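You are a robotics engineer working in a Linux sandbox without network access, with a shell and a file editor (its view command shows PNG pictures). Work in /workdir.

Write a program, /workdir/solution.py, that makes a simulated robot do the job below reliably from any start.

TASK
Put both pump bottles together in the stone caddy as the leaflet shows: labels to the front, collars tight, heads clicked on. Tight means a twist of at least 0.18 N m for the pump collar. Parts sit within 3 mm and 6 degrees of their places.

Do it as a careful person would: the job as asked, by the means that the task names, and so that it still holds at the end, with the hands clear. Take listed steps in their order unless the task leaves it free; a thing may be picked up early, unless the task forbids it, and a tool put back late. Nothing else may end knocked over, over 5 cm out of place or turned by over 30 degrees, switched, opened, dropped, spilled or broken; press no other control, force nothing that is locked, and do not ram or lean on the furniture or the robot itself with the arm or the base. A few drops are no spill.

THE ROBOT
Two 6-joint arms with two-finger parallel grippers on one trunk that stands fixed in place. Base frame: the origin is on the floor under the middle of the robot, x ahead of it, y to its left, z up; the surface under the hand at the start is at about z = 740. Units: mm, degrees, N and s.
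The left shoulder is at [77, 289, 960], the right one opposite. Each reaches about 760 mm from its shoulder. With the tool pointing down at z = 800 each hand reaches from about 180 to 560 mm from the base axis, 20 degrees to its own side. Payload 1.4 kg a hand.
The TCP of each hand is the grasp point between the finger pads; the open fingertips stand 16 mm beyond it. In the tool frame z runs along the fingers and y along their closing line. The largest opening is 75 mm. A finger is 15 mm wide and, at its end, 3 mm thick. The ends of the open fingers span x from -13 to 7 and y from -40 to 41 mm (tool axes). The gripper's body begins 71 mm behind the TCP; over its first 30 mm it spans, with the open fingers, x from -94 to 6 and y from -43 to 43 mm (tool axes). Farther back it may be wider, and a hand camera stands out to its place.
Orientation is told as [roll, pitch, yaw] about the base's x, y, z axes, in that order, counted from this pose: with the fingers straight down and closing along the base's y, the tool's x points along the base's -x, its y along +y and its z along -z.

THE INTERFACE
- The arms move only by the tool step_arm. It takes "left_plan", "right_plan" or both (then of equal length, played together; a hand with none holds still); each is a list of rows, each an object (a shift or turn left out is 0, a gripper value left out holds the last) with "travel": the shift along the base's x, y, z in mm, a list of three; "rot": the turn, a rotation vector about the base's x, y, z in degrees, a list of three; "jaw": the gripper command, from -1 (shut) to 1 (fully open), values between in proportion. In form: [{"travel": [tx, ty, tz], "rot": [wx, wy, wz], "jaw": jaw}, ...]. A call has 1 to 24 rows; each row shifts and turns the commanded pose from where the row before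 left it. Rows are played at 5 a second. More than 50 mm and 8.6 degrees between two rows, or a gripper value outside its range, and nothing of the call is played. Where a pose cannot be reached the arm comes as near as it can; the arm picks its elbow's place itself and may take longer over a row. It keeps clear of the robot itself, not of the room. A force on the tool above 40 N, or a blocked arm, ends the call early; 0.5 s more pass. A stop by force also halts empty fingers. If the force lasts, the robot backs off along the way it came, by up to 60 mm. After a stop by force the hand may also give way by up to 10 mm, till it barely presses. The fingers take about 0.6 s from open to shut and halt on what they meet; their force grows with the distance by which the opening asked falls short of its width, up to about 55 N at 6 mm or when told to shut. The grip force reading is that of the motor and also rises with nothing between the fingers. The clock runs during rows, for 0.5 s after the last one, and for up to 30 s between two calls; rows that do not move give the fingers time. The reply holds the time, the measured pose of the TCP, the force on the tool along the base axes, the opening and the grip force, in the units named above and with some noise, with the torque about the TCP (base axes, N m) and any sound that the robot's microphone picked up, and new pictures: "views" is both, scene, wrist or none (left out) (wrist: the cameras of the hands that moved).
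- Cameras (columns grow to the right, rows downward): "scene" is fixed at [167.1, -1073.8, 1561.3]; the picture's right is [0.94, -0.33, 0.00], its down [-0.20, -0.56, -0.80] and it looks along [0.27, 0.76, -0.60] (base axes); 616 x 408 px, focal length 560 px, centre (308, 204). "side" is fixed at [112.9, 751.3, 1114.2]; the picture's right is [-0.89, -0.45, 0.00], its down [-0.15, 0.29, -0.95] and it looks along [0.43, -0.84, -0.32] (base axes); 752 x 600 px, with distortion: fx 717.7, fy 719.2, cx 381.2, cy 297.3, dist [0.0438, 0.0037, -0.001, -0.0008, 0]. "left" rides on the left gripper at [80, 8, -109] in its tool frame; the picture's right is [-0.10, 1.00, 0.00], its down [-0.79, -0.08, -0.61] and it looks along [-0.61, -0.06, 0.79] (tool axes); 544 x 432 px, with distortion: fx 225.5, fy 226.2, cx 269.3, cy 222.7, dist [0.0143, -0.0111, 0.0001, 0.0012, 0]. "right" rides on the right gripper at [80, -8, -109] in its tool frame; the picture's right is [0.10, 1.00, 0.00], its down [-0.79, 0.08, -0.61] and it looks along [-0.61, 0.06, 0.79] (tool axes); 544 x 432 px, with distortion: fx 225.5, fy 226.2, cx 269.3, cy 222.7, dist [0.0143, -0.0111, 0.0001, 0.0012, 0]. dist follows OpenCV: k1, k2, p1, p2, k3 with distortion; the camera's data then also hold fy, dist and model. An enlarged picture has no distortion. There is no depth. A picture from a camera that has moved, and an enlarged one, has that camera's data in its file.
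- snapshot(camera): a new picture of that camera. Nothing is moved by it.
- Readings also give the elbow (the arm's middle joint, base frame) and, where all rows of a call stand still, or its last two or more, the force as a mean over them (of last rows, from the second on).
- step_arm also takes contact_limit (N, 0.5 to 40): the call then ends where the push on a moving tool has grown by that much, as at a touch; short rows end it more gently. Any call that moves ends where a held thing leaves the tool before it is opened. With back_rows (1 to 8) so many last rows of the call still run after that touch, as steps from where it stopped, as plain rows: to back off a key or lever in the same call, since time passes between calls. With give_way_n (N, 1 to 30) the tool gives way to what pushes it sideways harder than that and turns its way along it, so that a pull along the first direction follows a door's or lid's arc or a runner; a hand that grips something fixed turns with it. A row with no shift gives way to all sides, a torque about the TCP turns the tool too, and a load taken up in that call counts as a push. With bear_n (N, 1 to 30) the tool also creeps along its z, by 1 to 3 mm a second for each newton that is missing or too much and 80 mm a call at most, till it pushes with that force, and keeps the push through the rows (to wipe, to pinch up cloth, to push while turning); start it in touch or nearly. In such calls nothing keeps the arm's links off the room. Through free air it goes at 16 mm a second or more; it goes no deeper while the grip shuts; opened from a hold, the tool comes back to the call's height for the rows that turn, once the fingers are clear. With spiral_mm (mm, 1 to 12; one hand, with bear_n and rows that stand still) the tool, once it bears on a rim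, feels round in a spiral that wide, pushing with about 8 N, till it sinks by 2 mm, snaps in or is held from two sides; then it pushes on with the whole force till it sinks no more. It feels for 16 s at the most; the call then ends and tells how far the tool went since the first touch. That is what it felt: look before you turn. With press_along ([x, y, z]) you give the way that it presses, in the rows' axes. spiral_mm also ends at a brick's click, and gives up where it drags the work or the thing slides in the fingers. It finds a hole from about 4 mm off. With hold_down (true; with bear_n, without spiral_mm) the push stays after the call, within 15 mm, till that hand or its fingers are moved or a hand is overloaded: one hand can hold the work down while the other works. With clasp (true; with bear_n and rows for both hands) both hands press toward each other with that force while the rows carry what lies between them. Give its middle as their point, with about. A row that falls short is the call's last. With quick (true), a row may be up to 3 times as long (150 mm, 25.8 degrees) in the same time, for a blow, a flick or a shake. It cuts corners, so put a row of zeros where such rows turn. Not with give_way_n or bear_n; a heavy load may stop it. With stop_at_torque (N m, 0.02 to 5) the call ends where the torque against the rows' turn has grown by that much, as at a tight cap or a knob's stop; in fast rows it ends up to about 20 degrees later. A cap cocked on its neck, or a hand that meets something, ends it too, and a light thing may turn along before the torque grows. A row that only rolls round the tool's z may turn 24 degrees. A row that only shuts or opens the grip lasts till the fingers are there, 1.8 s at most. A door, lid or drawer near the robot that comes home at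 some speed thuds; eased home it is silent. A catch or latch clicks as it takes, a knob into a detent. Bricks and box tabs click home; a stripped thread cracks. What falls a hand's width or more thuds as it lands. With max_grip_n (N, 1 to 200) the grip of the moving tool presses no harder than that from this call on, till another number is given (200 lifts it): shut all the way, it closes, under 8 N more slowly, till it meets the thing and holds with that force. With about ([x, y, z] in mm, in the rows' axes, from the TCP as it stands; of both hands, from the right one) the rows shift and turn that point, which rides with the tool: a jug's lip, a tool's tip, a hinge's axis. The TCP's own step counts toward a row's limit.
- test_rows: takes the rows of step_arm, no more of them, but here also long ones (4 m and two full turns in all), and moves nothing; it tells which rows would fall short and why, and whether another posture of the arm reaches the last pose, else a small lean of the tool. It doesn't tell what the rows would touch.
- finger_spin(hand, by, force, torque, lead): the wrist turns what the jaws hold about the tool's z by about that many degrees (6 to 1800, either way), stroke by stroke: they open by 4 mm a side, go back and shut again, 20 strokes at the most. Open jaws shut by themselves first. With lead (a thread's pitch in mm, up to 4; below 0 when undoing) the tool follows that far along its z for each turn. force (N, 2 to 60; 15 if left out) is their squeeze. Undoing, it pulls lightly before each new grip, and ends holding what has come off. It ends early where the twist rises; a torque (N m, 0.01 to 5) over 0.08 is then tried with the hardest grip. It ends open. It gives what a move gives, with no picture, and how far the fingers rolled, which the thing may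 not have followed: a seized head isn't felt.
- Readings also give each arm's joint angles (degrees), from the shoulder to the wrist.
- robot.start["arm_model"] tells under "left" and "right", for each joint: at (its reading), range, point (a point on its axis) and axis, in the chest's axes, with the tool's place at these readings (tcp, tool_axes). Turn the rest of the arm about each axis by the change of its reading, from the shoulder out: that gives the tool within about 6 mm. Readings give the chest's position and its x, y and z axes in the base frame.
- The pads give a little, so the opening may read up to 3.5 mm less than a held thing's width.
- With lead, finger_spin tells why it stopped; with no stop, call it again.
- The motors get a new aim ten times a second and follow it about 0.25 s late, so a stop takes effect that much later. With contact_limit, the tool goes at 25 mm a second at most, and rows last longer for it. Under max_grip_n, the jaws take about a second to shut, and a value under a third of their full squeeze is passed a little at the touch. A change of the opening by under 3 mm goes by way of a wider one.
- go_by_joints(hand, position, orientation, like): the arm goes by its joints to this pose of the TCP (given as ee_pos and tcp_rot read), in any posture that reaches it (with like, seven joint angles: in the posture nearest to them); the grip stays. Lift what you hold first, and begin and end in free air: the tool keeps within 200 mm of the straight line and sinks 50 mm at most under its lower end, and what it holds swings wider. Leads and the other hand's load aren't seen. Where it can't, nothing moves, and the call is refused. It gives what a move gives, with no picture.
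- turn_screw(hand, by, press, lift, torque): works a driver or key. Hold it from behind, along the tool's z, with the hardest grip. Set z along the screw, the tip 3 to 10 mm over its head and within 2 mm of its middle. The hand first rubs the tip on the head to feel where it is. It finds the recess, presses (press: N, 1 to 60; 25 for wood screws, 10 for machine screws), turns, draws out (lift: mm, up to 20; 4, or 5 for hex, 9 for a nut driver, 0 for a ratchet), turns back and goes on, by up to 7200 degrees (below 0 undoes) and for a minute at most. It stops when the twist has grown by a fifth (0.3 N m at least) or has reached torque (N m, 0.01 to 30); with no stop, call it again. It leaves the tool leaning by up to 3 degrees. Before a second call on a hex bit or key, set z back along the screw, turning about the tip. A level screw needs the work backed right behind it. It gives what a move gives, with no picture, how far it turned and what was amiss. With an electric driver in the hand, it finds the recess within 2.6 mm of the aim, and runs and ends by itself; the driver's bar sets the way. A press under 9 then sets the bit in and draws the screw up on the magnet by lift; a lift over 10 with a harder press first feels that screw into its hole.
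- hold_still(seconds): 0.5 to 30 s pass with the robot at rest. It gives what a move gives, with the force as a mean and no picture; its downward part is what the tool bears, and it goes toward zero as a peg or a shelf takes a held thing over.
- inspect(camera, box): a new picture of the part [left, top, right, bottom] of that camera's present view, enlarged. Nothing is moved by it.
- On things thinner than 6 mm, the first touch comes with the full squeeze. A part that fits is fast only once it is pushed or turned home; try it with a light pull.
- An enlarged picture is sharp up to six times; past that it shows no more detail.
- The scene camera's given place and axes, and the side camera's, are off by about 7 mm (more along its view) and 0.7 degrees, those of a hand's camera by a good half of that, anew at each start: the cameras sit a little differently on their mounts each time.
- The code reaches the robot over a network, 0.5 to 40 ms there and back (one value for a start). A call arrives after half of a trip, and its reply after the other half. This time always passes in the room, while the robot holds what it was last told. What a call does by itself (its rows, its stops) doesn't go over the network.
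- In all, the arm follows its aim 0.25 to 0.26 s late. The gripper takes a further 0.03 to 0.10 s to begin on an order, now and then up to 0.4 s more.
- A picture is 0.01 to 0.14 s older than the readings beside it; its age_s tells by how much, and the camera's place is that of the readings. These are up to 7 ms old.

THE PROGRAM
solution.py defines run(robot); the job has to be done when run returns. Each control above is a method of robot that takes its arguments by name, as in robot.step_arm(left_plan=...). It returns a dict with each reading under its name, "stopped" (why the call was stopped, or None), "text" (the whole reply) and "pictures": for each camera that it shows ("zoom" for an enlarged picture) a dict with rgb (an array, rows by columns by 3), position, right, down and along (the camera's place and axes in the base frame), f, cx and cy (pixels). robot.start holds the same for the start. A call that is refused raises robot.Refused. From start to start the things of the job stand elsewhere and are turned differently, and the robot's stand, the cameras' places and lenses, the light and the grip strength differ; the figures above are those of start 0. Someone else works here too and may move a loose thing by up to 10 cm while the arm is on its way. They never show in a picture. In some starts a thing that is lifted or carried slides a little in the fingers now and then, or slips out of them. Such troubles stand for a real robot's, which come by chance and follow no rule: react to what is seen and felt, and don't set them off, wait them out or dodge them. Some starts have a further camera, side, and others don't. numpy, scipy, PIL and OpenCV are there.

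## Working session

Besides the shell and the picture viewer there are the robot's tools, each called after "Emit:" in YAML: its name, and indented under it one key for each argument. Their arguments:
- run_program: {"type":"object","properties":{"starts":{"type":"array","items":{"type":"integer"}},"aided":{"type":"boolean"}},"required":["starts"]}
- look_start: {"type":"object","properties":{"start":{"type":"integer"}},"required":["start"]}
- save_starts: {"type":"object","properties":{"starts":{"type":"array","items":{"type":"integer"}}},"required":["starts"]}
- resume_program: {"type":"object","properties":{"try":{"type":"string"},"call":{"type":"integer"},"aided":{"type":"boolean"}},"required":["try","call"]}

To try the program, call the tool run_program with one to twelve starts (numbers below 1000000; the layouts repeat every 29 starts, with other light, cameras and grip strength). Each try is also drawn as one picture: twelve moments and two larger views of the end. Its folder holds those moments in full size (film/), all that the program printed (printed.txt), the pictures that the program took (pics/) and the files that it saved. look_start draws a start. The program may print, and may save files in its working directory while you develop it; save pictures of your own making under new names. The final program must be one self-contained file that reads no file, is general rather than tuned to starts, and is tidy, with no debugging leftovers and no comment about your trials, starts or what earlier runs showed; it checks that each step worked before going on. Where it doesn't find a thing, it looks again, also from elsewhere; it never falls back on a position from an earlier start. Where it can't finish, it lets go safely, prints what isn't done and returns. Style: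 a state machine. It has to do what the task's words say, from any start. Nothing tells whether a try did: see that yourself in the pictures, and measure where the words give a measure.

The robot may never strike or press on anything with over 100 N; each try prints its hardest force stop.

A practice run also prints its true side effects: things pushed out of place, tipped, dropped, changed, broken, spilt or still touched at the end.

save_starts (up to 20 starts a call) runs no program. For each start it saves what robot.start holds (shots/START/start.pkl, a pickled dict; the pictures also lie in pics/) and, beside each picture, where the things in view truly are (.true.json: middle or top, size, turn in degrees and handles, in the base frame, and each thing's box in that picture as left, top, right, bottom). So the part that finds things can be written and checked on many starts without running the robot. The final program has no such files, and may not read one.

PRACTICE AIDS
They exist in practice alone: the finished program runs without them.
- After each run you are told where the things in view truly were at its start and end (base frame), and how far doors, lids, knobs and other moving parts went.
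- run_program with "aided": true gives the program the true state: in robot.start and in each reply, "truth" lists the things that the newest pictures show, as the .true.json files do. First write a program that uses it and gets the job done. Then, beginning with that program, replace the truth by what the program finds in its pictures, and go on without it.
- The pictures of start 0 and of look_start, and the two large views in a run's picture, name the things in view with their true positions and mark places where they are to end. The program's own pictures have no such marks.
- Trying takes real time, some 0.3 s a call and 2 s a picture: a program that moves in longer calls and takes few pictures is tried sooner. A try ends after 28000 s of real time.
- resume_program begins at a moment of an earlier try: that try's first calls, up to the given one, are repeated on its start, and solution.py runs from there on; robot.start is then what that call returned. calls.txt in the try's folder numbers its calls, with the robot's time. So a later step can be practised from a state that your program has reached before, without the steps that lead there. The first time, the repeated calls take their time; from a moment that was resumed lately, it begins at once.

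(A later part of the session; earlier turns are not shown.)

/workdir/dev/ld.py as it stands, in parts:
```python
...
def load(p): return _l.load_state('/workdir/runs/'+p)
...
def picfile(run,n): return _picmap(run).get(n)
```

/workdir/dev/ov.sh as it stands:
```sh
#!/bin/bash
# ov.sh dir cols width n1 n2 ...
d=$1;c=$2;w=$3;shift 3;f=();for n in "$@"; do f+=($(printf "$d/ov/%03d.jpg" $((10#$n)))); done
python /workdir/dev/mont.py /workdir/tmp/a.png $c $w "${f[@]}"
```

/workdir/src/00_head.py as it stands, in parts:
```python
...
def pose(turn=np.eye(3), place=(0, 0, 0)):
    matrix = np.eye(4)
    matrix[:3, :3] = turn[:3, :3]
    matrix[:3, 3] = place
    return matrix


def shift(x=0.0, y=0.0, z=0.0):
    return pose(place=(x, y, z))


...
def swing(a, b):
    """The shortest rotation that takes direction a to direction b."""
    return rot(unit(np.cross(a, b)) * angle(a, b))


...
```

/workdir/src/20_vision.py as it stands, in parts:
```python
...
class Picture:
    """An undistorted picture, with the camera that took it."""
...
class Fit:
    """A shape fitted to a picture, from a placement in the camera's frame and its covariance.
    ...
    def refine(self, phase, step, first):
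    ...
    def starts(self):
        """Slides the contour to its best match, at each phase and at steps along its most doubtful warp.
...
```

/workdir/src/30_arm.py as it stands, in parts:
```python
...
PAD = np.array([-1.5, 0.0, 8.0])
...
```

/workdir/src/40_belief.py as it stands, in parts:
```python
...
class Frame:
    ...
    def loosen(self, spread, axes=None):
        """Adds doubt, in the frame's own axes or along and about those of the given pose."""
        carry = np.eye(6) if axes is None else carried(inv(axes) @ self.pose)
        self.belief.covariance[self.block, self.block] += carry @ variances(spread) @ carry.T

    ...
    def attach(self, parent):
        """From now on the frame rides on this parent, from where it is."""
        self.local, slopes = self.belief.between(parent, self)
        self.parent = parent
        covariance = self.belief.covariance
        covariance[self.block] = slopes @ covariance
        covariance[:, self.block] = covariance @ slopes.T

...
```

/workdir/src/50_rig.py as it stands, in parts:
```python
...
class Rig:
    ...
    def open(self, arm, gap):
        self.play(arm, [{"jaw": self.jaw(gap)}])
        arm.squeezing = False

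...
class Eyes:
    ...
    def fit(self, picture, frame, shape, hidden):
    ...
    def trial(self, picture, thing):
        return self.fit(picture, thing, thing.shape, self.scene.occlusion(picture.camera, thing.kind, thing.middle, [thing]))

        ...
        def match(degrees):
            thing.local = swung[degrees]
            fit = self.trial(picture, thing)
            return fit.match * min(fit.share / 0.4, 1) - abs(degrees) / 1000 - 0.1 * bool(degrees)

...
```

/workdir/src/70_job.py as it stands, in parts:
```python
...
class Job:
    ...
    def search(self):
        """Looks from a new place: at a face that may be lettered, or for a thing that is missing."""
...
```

```bash
cd /workdir; W=170 dev/R 026_start8 96 103 | cut -c1-190; dev/ov.sh runs/026_start8 3 480 67 68 69 70 78 111; cat src/20_vision.py
```

```text
[96 t72 c24] left 9 rows [ 57. 269.6 -10. ] -> [568.6 241. 890.1] F [-4.3 0.3 -1.2] T [-0.04, -0.01, -0.02] gap 47.7 0.0 
[97 t72 c24] fit 67 left green m0.98 s1.00 x1 step [-1.8 -0.3 0.3 0.2 0.3 -0. ] scale 3.3
[97 t72 c24] green at [573.7 242.4 794.1] tilt 0.1 yaw -109.8 TRUE d=[1.7 0.4 0.1] tilt 0 yaw -110.0
[98 t72 c24] left 2 rows [ 0.3 1.3 -12.5] -> [568.5 241.4 878.6] F [ 1.7 -0.2 0.7] T [0.01, 0.04, -0.03] gap 47.7 0.1 
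[99 t74 c24] left 3 rows [ 0.4 0.2 -25.6] -> [570.1 242.1 853.8] F [-0.3 0.1 1.8] T [-0.04, 0.08, 0.02] gap 47.7 0.0 
[100 t74 c24] fit 68 left green m0.99 s1.00 x3 step [-1.3 -0.5 -0. 0.1 0.1 0. ] scale 3.5
[100 t74 c24] green at [573.4 243. 794.1] tilt 0.1 yaw -109.9 TRUE d=[1.4 1. 0.1] tilt 0 yaw -110.0
[101 t74 c24] left 1 rows [-0.4 1.2 -3.8] -> [569.4 243. 848. ] F [ 2.5 0.2 -0.1] T [-0.02, 0.04, -0.01] gap 47.7 0.1 
[102 t75 c24] left 1 rows [0.1 0.1 0.4] -> [569.4 243. 848. ] F [ 2.5 0.2 -0.3] T [-0.02, 0.02, 0.01] gap 47.7 0.1 
[102 t75 c24] == grasp
[103 t77 c24] left 1 rows [0 0 0] {'max_grip_n': 55} -> [570. 242.9 849.1] F [-2. -0.5 -0.3] T [0.03, 0.02, -0.02] gap 32.1 56.0 
# ---------------------------------------------------------------------------- pictures

PIXEL_CENTRE = 0.5
BLACK_LEVEL = 12.0
CONTOUR_POINTS = 260


def camera_pose(data):
    return pose(Rotation.from_matrix(np.c_[data["right"], data["down"], data["along"]]).as_matrix(), data["position"])


def morph(image, operation, size):
    kernel = cv2.getStructuringElement(cv2.MORPH_ELLIPSE, (max(int(size) | 1, 3),) * 2)
    if image.dtype == bool:
        return cv2.morphologyEx(image.astype(np.uint8), operation, kernel) > 0
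    return cv2.morphologyEx(image, operation, kernel)


class Picture:
    """An undistorted picture, with the camera that took it."""

    def __init__(self, camera, data):
        self.camera, self.rgb = camera, np.ascontiguousarray(data["rgb"], np.uint8)
        self.f, self.centre = data["f"], np.array([data["cx"], data["cy"]]) - PIXEL_CENTRE
        self.size = np.array(self.rgb.shape[1::-1])
        if data.get("dist") is not None:
            given = np.array([[self.f, 0, self.centre[0]], [0, data["fy"], self.centre[1]], [0, 0, 1]])
            ideal = given.copy()
            ideal[1, 1] = self.f
            maps = cv2.initUndistortRectifyMap(given, np.asarray(data["dist"], float), None, ideal,
                                               self.rgb.shape[1::-1], cv2.CV_32FC1)
            self.rgb = cv2.remap(self.rgb, *maps, cv2.INTER_CUBIC, borderMode=cv2.BORDER_REPLICATE)
        self.smooth = cv2.GaussianBlur(self.rgb.astype(np.float32), (0, 0), 0.7)

    def pixels(self, local):
        return self.f * local[..., :2] / np.maximum(local[..., 2:], 1) + self.centre

    def project(self, points):
        return self.pixels(apply(inv(self.camera.pose), points))

    def on_level(self, pixels, z):
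        """Where the rays through these pixels meet the level plane at height z."""
        eye = self.camera.pose
        flat = (np.asarray(pixels, float) - self.centre) / self.f
        rays = unit(np.concatenate([flat, np.ones_like(flat[..., :1])], -1)) @ eye[:3, :3].T
        return eye[:3, 3] + rays * (z - eye[2, 3]) / np.minimum(rays[..., 2:], -0.02)

    def holds(self, pixels, border=3):
        return ((pixels > border) & (pixels < self.size - 1 - border)).all(-1)

    def sample(self, pixels):
        pixels = pixels.astype(np.float32)
        return cv2.remap(self.smooth, pixels[..., 0], pixels[..., 1], cv2.INTER_LINEAR,
                         borderMode=cv2.BORDER_REPLICATE)

    def showing(self, image):
        other = copy.copy(self)
        other.smooth = image
        return other

    def reduced(self, factor):
        other = self.showing(cv2.resize(self.smooth, None, fx=factor, fy=factor, interpolation=cv2.INTER_AREA))
        other.f, other.centre = self.f * factor, (self.centre + PIXEL_CENTRE) * factor - PIXEL_CENTRE
        other.size = np.array(other.smooth.shape[1::-1])
        return other

    def adopt(self, other, mask):
        """A mask of another picture from the same place, as it lies in this one."""
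        scale = self.f / other.f
        return cv2.warpAffine(mask.astype(np.uint8), np.c_[scale * np.eye(2), self.centre - scale * other.centre],
                              self.smooth.shape[1::-1]) > 0

    def scale_at(self, point):
        """Pixels per mm."""
        return self.f / max(apply(inv(self.camera.pose), point)[2], 40)

    def silhouette(self, shape, placed, grow=0.0):
        mask = np.zeros(self.smooth.shape[:2], np.uint8)
        seen = inv(self.camera.pose) @ placed
        for solid in shape.solids:
            local = apply(seen, solid.points)
            if local[:, 2].min() > 5:
                corners = cv2.convexHull((16 * self.pixels(local)).astype(np.int32))
                cv2.fillConvexPoly(mask, corners, 1, shift=4)
                if grow:
                    cv2.polylines(mask, [corners], True, 1, math.ceil(2 * grow * self.f / local[:, 2].mean()), shift=4)
        return mask > 0

    def tones(self, bare):
        """Masks of the colours that stand out from the bare table, and the lightness against it."""
        logs = np.log(self.smooth + BLACK_LEVEL)
        logs -= np.median(logs[bare], axis=0)
        red, blue, light = logs[..., 0] - logs[..., 1], logs[..., 2] - logs[..., 1], logs.mean(2)
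        tones = {"warm": (red > 0.11) & (red - blue > 0.2), "green": (red + blue < -0.25) & (red < -0.1),
                 "blue": blue - red > 0.42}
        tones["grey"] = ((blue - red > 0.055) | (light < -0.9)) & ~np.any(list(tones.values()), axis=0)
        return tones, light

    def coils(self, scale):
        """The same view, near one where wires lie side by side and else near zero; scale is in pixels per mm."""
        shrink = min(1.0, 3.5 / scale)
        grey = cv2.resize(self.smooth.mean(2), None, fx=shrink, fy=shrink, interpolation=cv2.INTER_AREA)
        bright, dark = (morph(grey, way, 2 + 2 * scale * shrink) for way in (cv2.MORPH_CLOSE, cv2.MORPH_OPEN))
        wires = np.clip((bright - dark) / (bright + 3 * BLACK_LEVEL) / 0.15 - 0.4, 0, 1)
        return self.showing(cv2.resize(morph(wires, cv2.MORPH_CLOSE, 5.5 * scale * shrink), self.rgb.shape[1::-1]))


class Trace:
    """The contour of a shape, placed in a camera's frame, as it should appear in a picture."""

    def __init__(self, picture, shape, placed, phase, hidden, count):
        turn = spin(Z, phase)
        points, tangents, outer = shape.contour(inv(placed @ turn)[:3, 3], count)
        points, tangents = apply(turn, points), apply(turn, tangents)
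        local = apply(placed, points)
        pixels = picture.pixels(local)
        seen = picture.holds(pixels) & (local[:, 2] > 20)
        seen[seen] = ~hidden(local[seen])
        self.share = seen[outer].sum() / max(outer.sum(), 1)
        self.picture, self.shape = picture, shape
        self.pixels, self.outer = pixels[seen], outer[seen]
        planes = np.cross(tangents[seen] @ placed[:3, :3].T, local[seen])
        planes /= np.maximum(norm(planes[:, :2], axis=1, keepdims=True), 1e-9)
        self.normals = planes[:, :2]
        pull = planes * picture.f / local[seen, 2:] @ placed[:3, :3]
        self.slopes = np.c_[pull, np.cross(points[seen], pull) * DEG]

    def contrast(self, inside, outside):
        """How much the change of colour across the contour looks like this shape's edge."""
        change = 2 * (inside - outside) / (inside + outside + 2 * BLACK_LEVEL)
        size = np.sqrt((change * change) @ np.full(3, 1 / 3, np.float32))
        return np.where(self.outer[:, None], np.clip(change @ self.shape.tint, self.shape.either * size, 2 * size), size)

    def measure(self, reach):
        """The offset along each normal to the most likely edge, and that edge's contrast."""
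        steps = np.arange(-math.ceil(reach) - 2, math.ceil(reach) + 3)
        line = self.pixels[:, None] + steps[:, None] * self.normals[:, None]
        along = self.normals[:, None, ::-1] * [1.3, -1.3]
        colours = sum(self.picture.sample(line + side * along) for side in (-1.5, -0.5, 0.5, 1.5)) / 4
        slope = norm(colours[:, :-2] - colours[:, 2:], axis=2)
        before, here, after = slope[:, :-2], slope[:, 1:-1], slope[:, 2:]
        peak = 0.5 * (before - after) / np.minimum(before - 2 * here + after, -1e-6)
        offsets = steps[2:-2] + np.clip(peak, -0.5, 0.5)
        strength = self.contrast(colours[:, :-4], colours[:, 4:]) * ((here >= before) & (here >= after))
        best = np.argmax(strength / (strength + 0.3) * np.exp(-0.7 * (offsets / reach) ** 2), axis=1)
        index = np.arange(len(best))
        return offsets[index, best], strength[index, best]

    def sweep(self, blurred, shifts, stride):
        """How well the contour matches the blurred picture at each of these shifts."""
        across, along = (self.contrast(*(blurred.sample((self.pixels + side * stride * way)[:, None] + shifts) for side in (-1, 1)))
                         for way in (0.8 * self.normals, self.normals[:, ::-1] * [1.6, -1.6]))
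        return np.average(across / (across + along + 0.2), 0, np.where(self.outer, 1, 0.3))


class Fit:
    """A shape fitted to a picture, from a placement in the camera's frame and its covariance.

    step is the change to that placement and information what the picture tells about it. share is
    the part of the outline that is in view, and match the part of that on which an edge was found.
    """

    def __init__(self, picture, shape, placed, spread, hidden):
        self.picture, self.shape, self.placed, self.spread, self.hidden = picture, shape, placed, spread, hidden
        self.scale = picture.f / max(apply(placed, shape.middle)[2], 40)
        self.noise = math.hypot(0.4, shape.rough * self.scale)
        self.step, self.information, self.match, self.share, self.surprise = np.zeros(6), None, 0.0, 0.0, 0.0
        self.count, self.phase = CONTOUR_POINTS, 0.0
        self.retrace()
        self.count = int(CONTOUR_POINTS * np.clip(0.7 * CONTOUR_POINTS / (len(self.trace.outer) + 1), 1, 4))

    def best(self):
        """The best fit that is reached from the most promising starts."""
        best = self
        for start in self.starts()[:self.shape.tries] if self.retrace() else ():
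            best = max(best, copy.copy(self).refine(*start), key=lambda fit: fit.match - 0.005 * fit.surprise)
            if best.match > 0.88:
                break
        return best

    def refine(self, phase, step, first):
        self.phase, self.step = phase, step
        last = max(2.0, 2.5 * self.noise)
        first = max(first, 1.5 * last)
        for reach in [first, first, *np.geomspace(first, last, 2 + int(2.2 * math.log(first / last)))]:
            if not self.retrace():
                self.match = 0.0
                break
            self.improve(reach)
        return self

    def retrace(self):
        self.trace = Trace(self.picture, self.shape, self.placed @ screw(self.step), self.phase, self.hidden, self.count)
        self.share = self.trace.share
        return self.trace.outer.sum() >= 15

    def starts(self):
        """Slides the contour to its best match, at each phase and at steps along its most doubtful warp.

        Returns for each the phase, the step and how far the points may still be off, the best first.
        """
        middles = self.picture.pixels(np.array([apply(self.placed @ screw(step), self.shape.middle)
                                                for step in 0.1 * np.eye(7, 6)]))
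        drift = 10 * (middles[:6] - middles[6]).T
        across = drift @ self.spread @ drift.T
        gain = self.spread @ drift.T @ inv(across)
        warps = (np.eye(6) - gain @ drift) @ np.linalg.cholesky(self.spread)
        _, strays, ways = np.linalg.svd(self.trace.slopes @ warps / math.sqrt(len(self.trace.outer)), full_matrices=False)
        reach, detail = 3.5 * math.sqrt(np.linalg.eigvalsh(across)[1]), self.shape.detail * self.scale
        stride = max(1.5, min(max(norm(strays), 3 * self.noise), detail), reach / 28)
        steps = np.arange(-math.ceil(reach / stride), math.ceil(reach / stride) + 1) * stride
        shifts = np.stack(np.meshgrid(steps, steps), -1).reshape(-1, 2)
        odds = (shifts @ inv(across) * shifts).sum(1)
        blurred = self.picture.showing(cv2.GaussianBlur(self.picture.smooth, (0, 0), 0.35 * stride))
        extent = min(int(4 * strays[0] / stride), 3)
        options = []
        for phase, warp in itertools.product(self.shape.phases, np.arange(-extent, extent + 1) * 3 / (extent + 0.7)):
            self.phase, self.step = phase, warp * warps @ ways[0]
            near = odds + warp ** 2 < 13
            if self.retrace():
                values = self.trace.sweep(blurred, shifts[near], stride) * (1 - 0.006 * (odds[near] + warp ** 2))
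                options.append((values.max(), phase, self.step + gain @ shifts[near][values.argmax()]))
        off = min(max(2 * stride, 2.5 * norm(strays[1:]), 0.6 * detail), 3 * detail, 40)
        return [(phase, step, off) for _, phase, step in sorted(options, key=lambda option: -option[0])]

    def improve(self, reach):
        """A robust Gauss-Newton step; the seventh unknown is how much the outline seems swollen."""
        trace = self.trace
        offsets, strength = trace.measure(reach)
        slopes = np.c_[trace.slopes, trace.outer]
        prior = np.zeros((7, 7))
        prior[:6, :6], prior[6, 6] = inv(self.spread), (0.5 * self.noise) ** -2
        trust = strength / (strength + 0.08) * np.where(trace.outer, 1, 0.4)
        trust *= self.shape.worth / math.sqrt(CONTOUR_POINTS * self.count) / max(self.noise, 0.25 * reach) ** 2
        change = np.zeros(7)
        for width in (0.9, 0.6, 0.5):
            weights = trust / (1 + ((offsets - slopes @ change) / (width * reach)) ** 2) ** 2
            normal = slopes.T @ (slopes * weights[:, None])
            change = np.linalg.solve(normal + prior, slopes.T @ (weights * offsets) - prior[:, :6] @ self.step)
        self.step = self.step + change[:6]
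        self.information = normal[:6, :6] - np.outer(normal[6, :6], normal[6, :6]) / (normal[6, 6] + prior[6, 6])
        self.found = (abs(offsets - slopes @ change) < 2 * self.noise) & (strength > 0.05)
        self.match = self.found[trace.outer].mean()
        self.surprise = self.step @ prior[:6, :6] @ self.step
```

View /workdir/tmp/a.png

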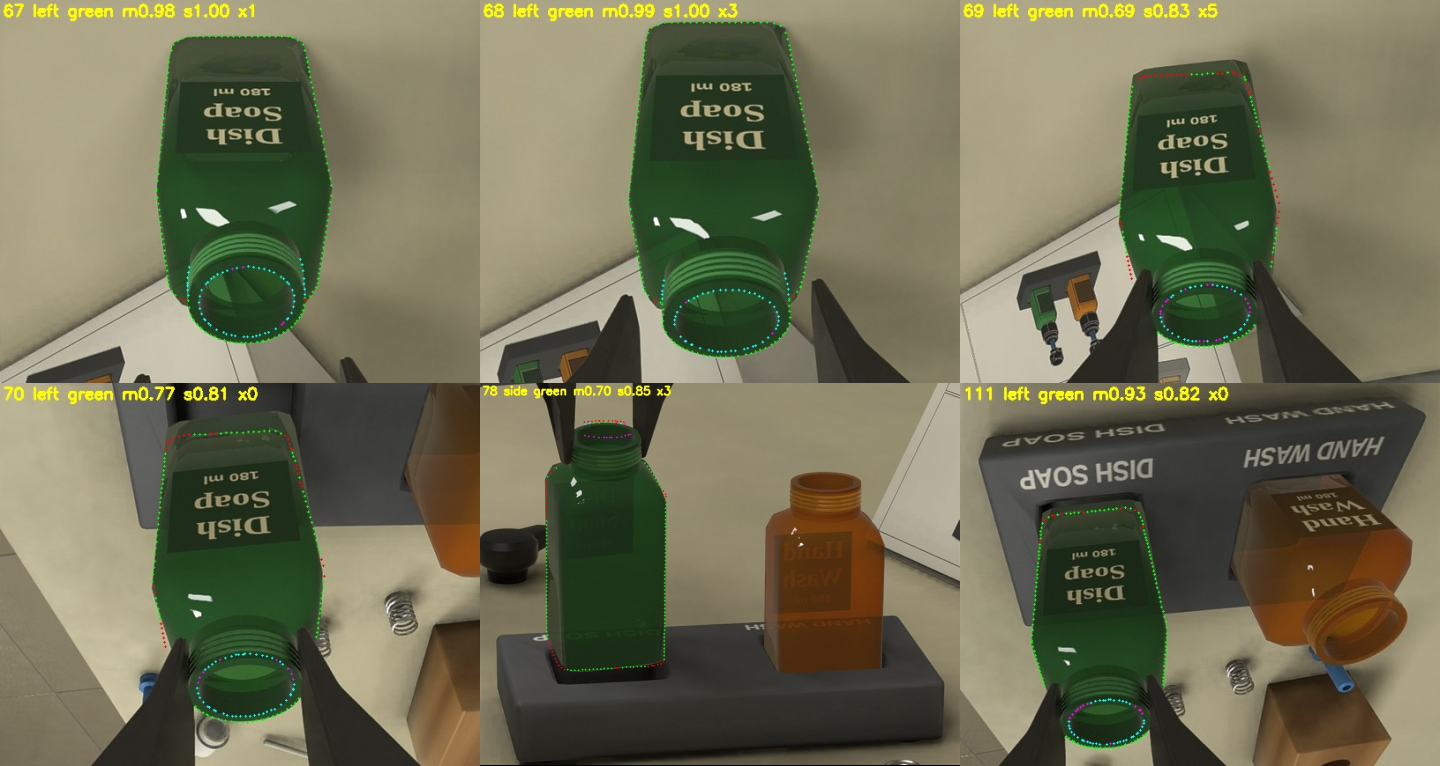

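```bash
cd /workdir; export OMP_NUM_THREADS=1 OPENBLAS_NUM_THREADS=1; grep -n -A22 "^class Shape" src/10_shapes.py; grep -n -A22 "^SHAPES" src/10_shapes.py | cut -c1-200; cat > tmp/s.py <<'E'
import glob,re,collections,numpy as np
D=collections.defaultdict(list)
for f in glob.glob('runs/02[56]_*/log.txt'):
    for l in open(f):
        m=re.search(r'fit \d+ (\w+) (\w+) m([\d.]+) s([\d.]+)',l)
        if m and float(m.group(4))>=.2: D[m.group(2),'hand' if m.group(1) in('left','right') else m.group(1)].append(float(m.group(3)))
for k in sorted({k for k,_ in D}): print(k,*[f"{c} {len(D[k,c])} {np.percentile(D[k,c],[3,10,25,50]).round(2)}" for c in('hand','scene','side') if D[k,c]])
E
python tmp/s.py
```

```text
43:class Shape:
44-    """Convex pieces, lines on their faces, and the change of colour that sets the whole off.
45-
46-    rough is how far the true outline may stray from this one, either how much an edge counts whose
47-    colours change the other way, and shade the height up to which the outline is lost in its shadow.
48-    """
49-
50-    detail = 2.5  # the longest step by which it may be sought
51-    tries = 3  # from how many starts it is fitted
52-    worth = 30  # the number of independent points on its contour
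53-    sure = 0.6  # the part of its outline that has to be found
54-    phases = (0.0,)
55-
56-    def __init__(self, pieces, tint, marks=(), rough=0.15, either=0.2, shade=-1.0):
57-        self.solids = [Solid(piece) for piece in pieces]
58-        self.tint, self.rough, self.either, self.shade = np.array(tint, np.float32), rough, either, shade
59-        self.marks = [np.stack([loop, np.roll(loop, 1, 0)], 1) for loop in marks]
60-        self.points = np.vstack(pieces)
61-        self.middle = (self.points.min(0) + self.points.max(0)) / 2
62-        self.radius = norm(self.points - self.middle, axis=1).max()
63-
64-    def hides(self, eye, points, grow=-0.05):
65-        return np.any([solid.hides(eye, points, grow) for solid in self.solids], axis=0)
148:SHAPES = {
149-    "leaflet": Shape([box((-210, 210), (-1, 1), (0, 307)), apply(spin(X, 30), box((-210, 210), (0, 193), (0, 3)))],
150-                     (0.4, 0.4, 0.4), rough=2.0),
151-    "caddy": Shape([np.vstack([oblong(100 - bevel, 47.9 - bevel, 2.5, z) for bevel, z in ((0, 0), (0, 30), (1, 31))])], DARK,
152-                   [oblong(99.5, 47.4, 2.5, 30.6)] + [oblong(28.3, 28.3, 6, 31, x) for x in POCKET_X.values()],
153-                   rough=0.3, shade=5),
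154-    "stand": Shape([box((-70, 70), (-35, 35), (0, 76))], (0.6, -0.4, -0.8),
155-                   [ring(13.8, 76) + [x, 0, 0] for x in (-35, 35)], rough=0.5),
156-    "amber": bottle_shape((0.6, -0.4, -0.6)),
157-    "green": bottle_shape((-1, 1.2, -0.6)),
158-    "barrel": Shape([lathe((2.05, 0), (2.85, 0.8), (2.85, 57)), lathe((3.8, 56.2), (13.05, 64.1), (13.05, 95)),
159-                     lathe((16.2, 94), (16.2, 97)), lathe((13.2, 96), (13.2, 106))], (-1.2, -1.2, 2.8),
160-                    [ring(10.2, 106), ring(13.2, 106), ring(16.2, 94), ring(16.2, 97)], either=0.8),
161-    "spring": Coil(),
162-    "piston": Shape([lathe((9.67, 0), (9.67, 2.2)), lathe((8.8, 1), (8.8, 9)), lathe((8.8, 7), (9.65, 8.5), (9.65, 9.5)),
163-                     lathe((5.6, 8.5), (5.6, 47), (4.7, 48))], (-0.7, 0, 0.7), [ring(3, 48)]),
164-    "collar": Shape([lathe((20.5, 0), (20.7, 18.3), (17.45, 21.5)), lathe((17.07, 20.5), (17.07, 27.2), (14.84, 29.3))],
165-                    DARK, [ring(6.1, 29.3)], rough=0.2),
166-    "head": Shape([lathe((10.73, 0), (10.73, 9.4)), lathe((13.67, 8.4), (17, 12.84), (17, 21.5), (14.04, 25)),
167-                   spout((-12, 10.6, 4.8, 18.6), (-27.8, 7.8, 3.2, 20), (-38, 4.8, 3.25, 18.2))],
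168-                  DARK, [ring(14.04, 25)], rough=0.25),
169-}
170-
amber hand 363 [0.43 0.72 0.85 0.9 ] scene 202 [0.8  0.83 0.87 0.9 ] side 215 [0.7  0.76 0.83 0.87]
barrel hand 958 [0.16 0.29 0.52 0.88] scene 158 [0.74 0.81 0.88 0.93] side 171 [0.53 0.74 0.81 0.88]
caddy hand 189 [0.73 0.82 0.94 0.99] scene 131 [0.7  0.87 0.98 1.  ] side 116 [0.64 0.95 0.99 1.  ]
collar hand 557 [0.22 0.83 0.9  0.95] scene 118 [0.77 0.89 0.92 0.97] side 155 [0.73 0.82 0.9  0.97]
fingers hand 36 [0.72 0.82 0.88 0.94]
green hand 388 [0.47 0.72 0.82 0.88] scene 228 [0.59 0.76 0.85 0.91] side 233 [0.65 0.76 0.82 0.86]
head hand 390 [0.47 0.84 0.91 0.95] scene 107 [0.8  0.93 0.96 0.98] side 124 [0.8  0.87 0.92 0.95]
piston hand 471 [0.48 0.88 0.93 0.97] scene 122 [0.87 0.91 0.93 0.96] side 126 [0.84 0.87 0.9  0.95]
spring hand 399 [0.18 0.26 0.44 0.83] scene 126 [0.16 0.23 0.34 0.56] side 128 [0.07 0.09 0.14 0.77]
stand hand 128 [0.92 0.98 0.99 1.  ] scene 20 [0.92 0.97 0.98 0.99] side 19 [0.99 1.   1.   1.  ]
```

```bash
cd /workdir; export OMP_NUM_THREADS=1 OPENBLAS_NUM_THREADS=1; sed -n 95,147p src/10_shapes.py; cat dev/lib.py; cat > tmp/s.py <<'E'
from dev.ld import *
import json
np.set_printoptions(precision=1,suppress=True,linewidth=200)
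j=load('026_start8/st/102_grasp.pkl');_,arm,thing,hold,_,_,_=j.move
arm.gap=32.1;arm.held=thing;thing.attach(arm.tool);axis=thing.local[:3,Z]
thing.local = pose(swing(axis, axis * (1, 0, 1)), PAD) @ shift(*-PAD) @ thing.local
thing.loosen((0.7, 1.5, 0.7, 2, 3, 2), arm.tool.pose @ shift(*PAD))
thing.loosen((1.5, 0.3, 1.5, 0.5, 4, 0.5), arm.tool.pose @ shift(*PAD))
f=picfile('026_start8',105);d=json.load(open(f+'.json'));d['rgb']=cv2.imread(f+'.png')[...,::-1]
p=Picture(arm.camera,d);fit=j.eyes.trial(p,thing);print(fit.match,fit.step,np.sqrt(np.diag(fit.spread)))
f0=Fit(p,fit.shape,fit.placed,fit.spread,fit.hidden)
for s in f0.starts():
    g=copy.copy(f0).refine(*s);print(s[1],round(s[2]),g.match.round(2),g.step,g.surprise.round(1))
    for first in (15,30):
        h=copy.copy(g).refine(0,g.step,first);print('     again',h.match.round(2),h.step,h.surprise.round(1))
E
python -m tmp.s
```

```text
        tangents = unit(np.gradient(wire, axis=0)) * (-1) ** np.arange(count)[:, None]
        points = wire + self.WIRE * unit(np.cross(tangents, wire - eye))
        along = unit(points - eye) @ (wire - eye).T
        crossed = ((wire - eye) ** 2).sum(1) - along ** 2 < self.WIRE ** 2
        seen = ~(crossed & (abs(turns[:, None] - turns) > 0.1)).any(1)
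        return points[seen], tangents[seen], seen[seen]


def ring(radius, z, count=40):
    turn = np.arange(count) * 2 * math.pi / count
    return np.c_[radius * np.cos(turn), radius * np.sin(turn), np.full(count, float(z))]


def lathe(*profile):
    return np.vstack([ring(radius, z) for radius, z in profile])


def oblong(half_x, half_y, corner, z, x=0.0, y=0.0):
    """A level rectangle with rounded corners."""
    points = []
    for quarter, (sx, sy) in enumerate(((1, 1), (-1, 1), (-1, -1), (1, -1))):
        for turn in np.radians([0, 45, 90]) + quarter * math.pi / 2:
            points.append([x + sx * (half_x - corner) + corner * math.cos(turn),
                           y + sy * (half_y - corner) + corner * math.sin(turn), z])
    return np.array(points)


def box(xs, ys, zs):
    return np.array(list(itertools.product(xs, ys, zs)), float)


def spout(*sections):
    """Upright sections (y, half width, half height, middle height) along the y axis."""
    return np.vstack([oblong(wide, high, 0.55 * high, y, y=z)[:, [0, 2, 1]] for y, wide, high, z in sections])


def bottle_shape(tint):
    body = np.vstack([oblong(25, 25, 6.8, 0), oblong(25, 25, 6.8, 81), ring(16.6, 94.7)])
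    return Shape([body, lathe((16.6, 93.7), (17, 99.3), (16.55, 108))], tint, [ring(13.6, 108)], rough=0.25, either=0.5)


def finger_pieces(side, gap):
    """One finger as its own hand's camera sees it, in the tool frame."""
    sections = [box(xs, side * (gap / 2 + np.array(ys)), [z]) for z, xs, ys in (
        (16, (-5, 4), (0, 2.2)), (14, (-7.5, 6), (0, 2.7)), (-11.9, (-31, 6), (0.8, 7)), (-53, (-68, 6), (3, 23.7)))]
    return [np.vstack(sections[:3]), np.vstack(sections[2:])]


DARK = (-0.45, -0.45, -0.1)
POCKET_X = {"amber": -52.0, "green": 52.0}
FINGER_SHAPES = {side: Shape(finger_pieces(side, 0), DARK) for side in (-1, 1)}
GRIPPER_SHAPE = Shape([box((-94, 6), (-60, 60), (-92, -53)), box((-74, -14), (-30, 30), (-190, -90))], DARK)
CAMERA_SHAPE = Shape([box((62, 112), (-32, 32), (-145, -92)), box((-14, 70), (-14, 14), (-134, -106))], DARK)
import glob as _g
for _f in sorted(_g.glob('/workdir/src/*.py')): exec(compile(open(_f).read(),_f,'exec'))
np.set_printoptions(precision=2,suppress=True,linewidth=200)
def true_pose(k,t):
    T=shift(*t['centre'][:2],740)@spin(Z,t['yaw'])
    if k=='head': T=T@shift(y=10.5)
    if k=='barrel':
        T=spin(Z,t['yaw'])@spin(X,84);low=apply(T,SHAPES['barrel'].points)[:,2].min();m=apply(T,SHAPES['barrel'].middle)
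        T=shift(t['centre'][0]-m[0],t['centre'][1]-m[1],TABLE-low)@T
    return T
1.0 [ 0.6  5.7  0.   0.8 -0.5  4.7] [4.1 9.1 2.  5.  2.2 2.2]
[ 2.2  9.8 -0.7  5.5 -0.8  0. ] 10 1.0 [ 0.6  5.7  0.   0.8 -0.5  4.8] 10.1
     again 1.0 [ 0.6  5.7  0.   0.8 -0.5  4.8] 10.1
     again 1.0 [ 0.6  5.7  0.   0.8 -0.5  4.7] 9.9
[ 2.  16.2 -1.7  9.2 -0.6  0. ] 10 0.72 [ 2.3 11.1  1.4  5.6 -1.5  0.7] 3.3
     again 1.0 [ 0.6  5.7  0.   0.8 -0.5  4.8] 10.1
     again 1.0 [ 0.6  5.7  0.   0.8 -0.5  4.7] 9.9
[ 1.7 22.5 -2.6 12.8 -0.4  0. ] 10 0.58 [ 0.3 14.9  1.2  7.8 -0.   1.5] 4.0
     again 1.0 [ 0.6  5.7  0.   0.8 -0.5  4.8] 10.1
     again 1.0 [ 0.6  5.7  0.   0.8 -0.5  4.7] 9.9
[ 2.4  7.1  0.5  3.6 -0.9 -0. ] 10 1.0 [ 0.6  5.7  0.   0.8 -0.5  4.8] 10.1
     again 1.0 [ 0.6  5.7  0.   0.8 -0.5  4.8] 10.1
     again 1.0 [ 0.6  5.7  0.   0.8 -0.5  4.7] 9.9
[ 0.1  0.8  1.4  0.  -0.  -0. ] 10 1.0 [ 0.6  5.7  0.   0.8 -0.5  4.8] 10.1
     again 1.0 [ 0.6  5.7  0.   0.8 -0.5  4.8] 10.1
     again 1.0 [ 0.6  5.7  0.   0.8 -0.5  4.7] 9.9
[ 0.3 -5.5  2.3 -3.7 -0.2 -0. ] 10 1.0 [ 0.6  5.7  0.   0.8 -0.5  4.7] 9.9
     again 1.0 [ 0.6  5.7  0.   0.8 -0.5  4.8] 10.1
     again 1.0 [ 0.6  5.7  0.   0.8 -0.5  4.7] 9.9
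[-2.1 -8.1  3.5 -5.4  0.7 -0. ] 10 0.46 [ 0.1 -0.2  1.8 -1.  -0.1  0.5] 1.9
     again 1.0 [ 0.6  5.7  0.   0.8 -0.5  4.8] 10.1
     again 1.0 [ 0.6  5.7  0.   0.8 -0.5  4.7] 9.9
```

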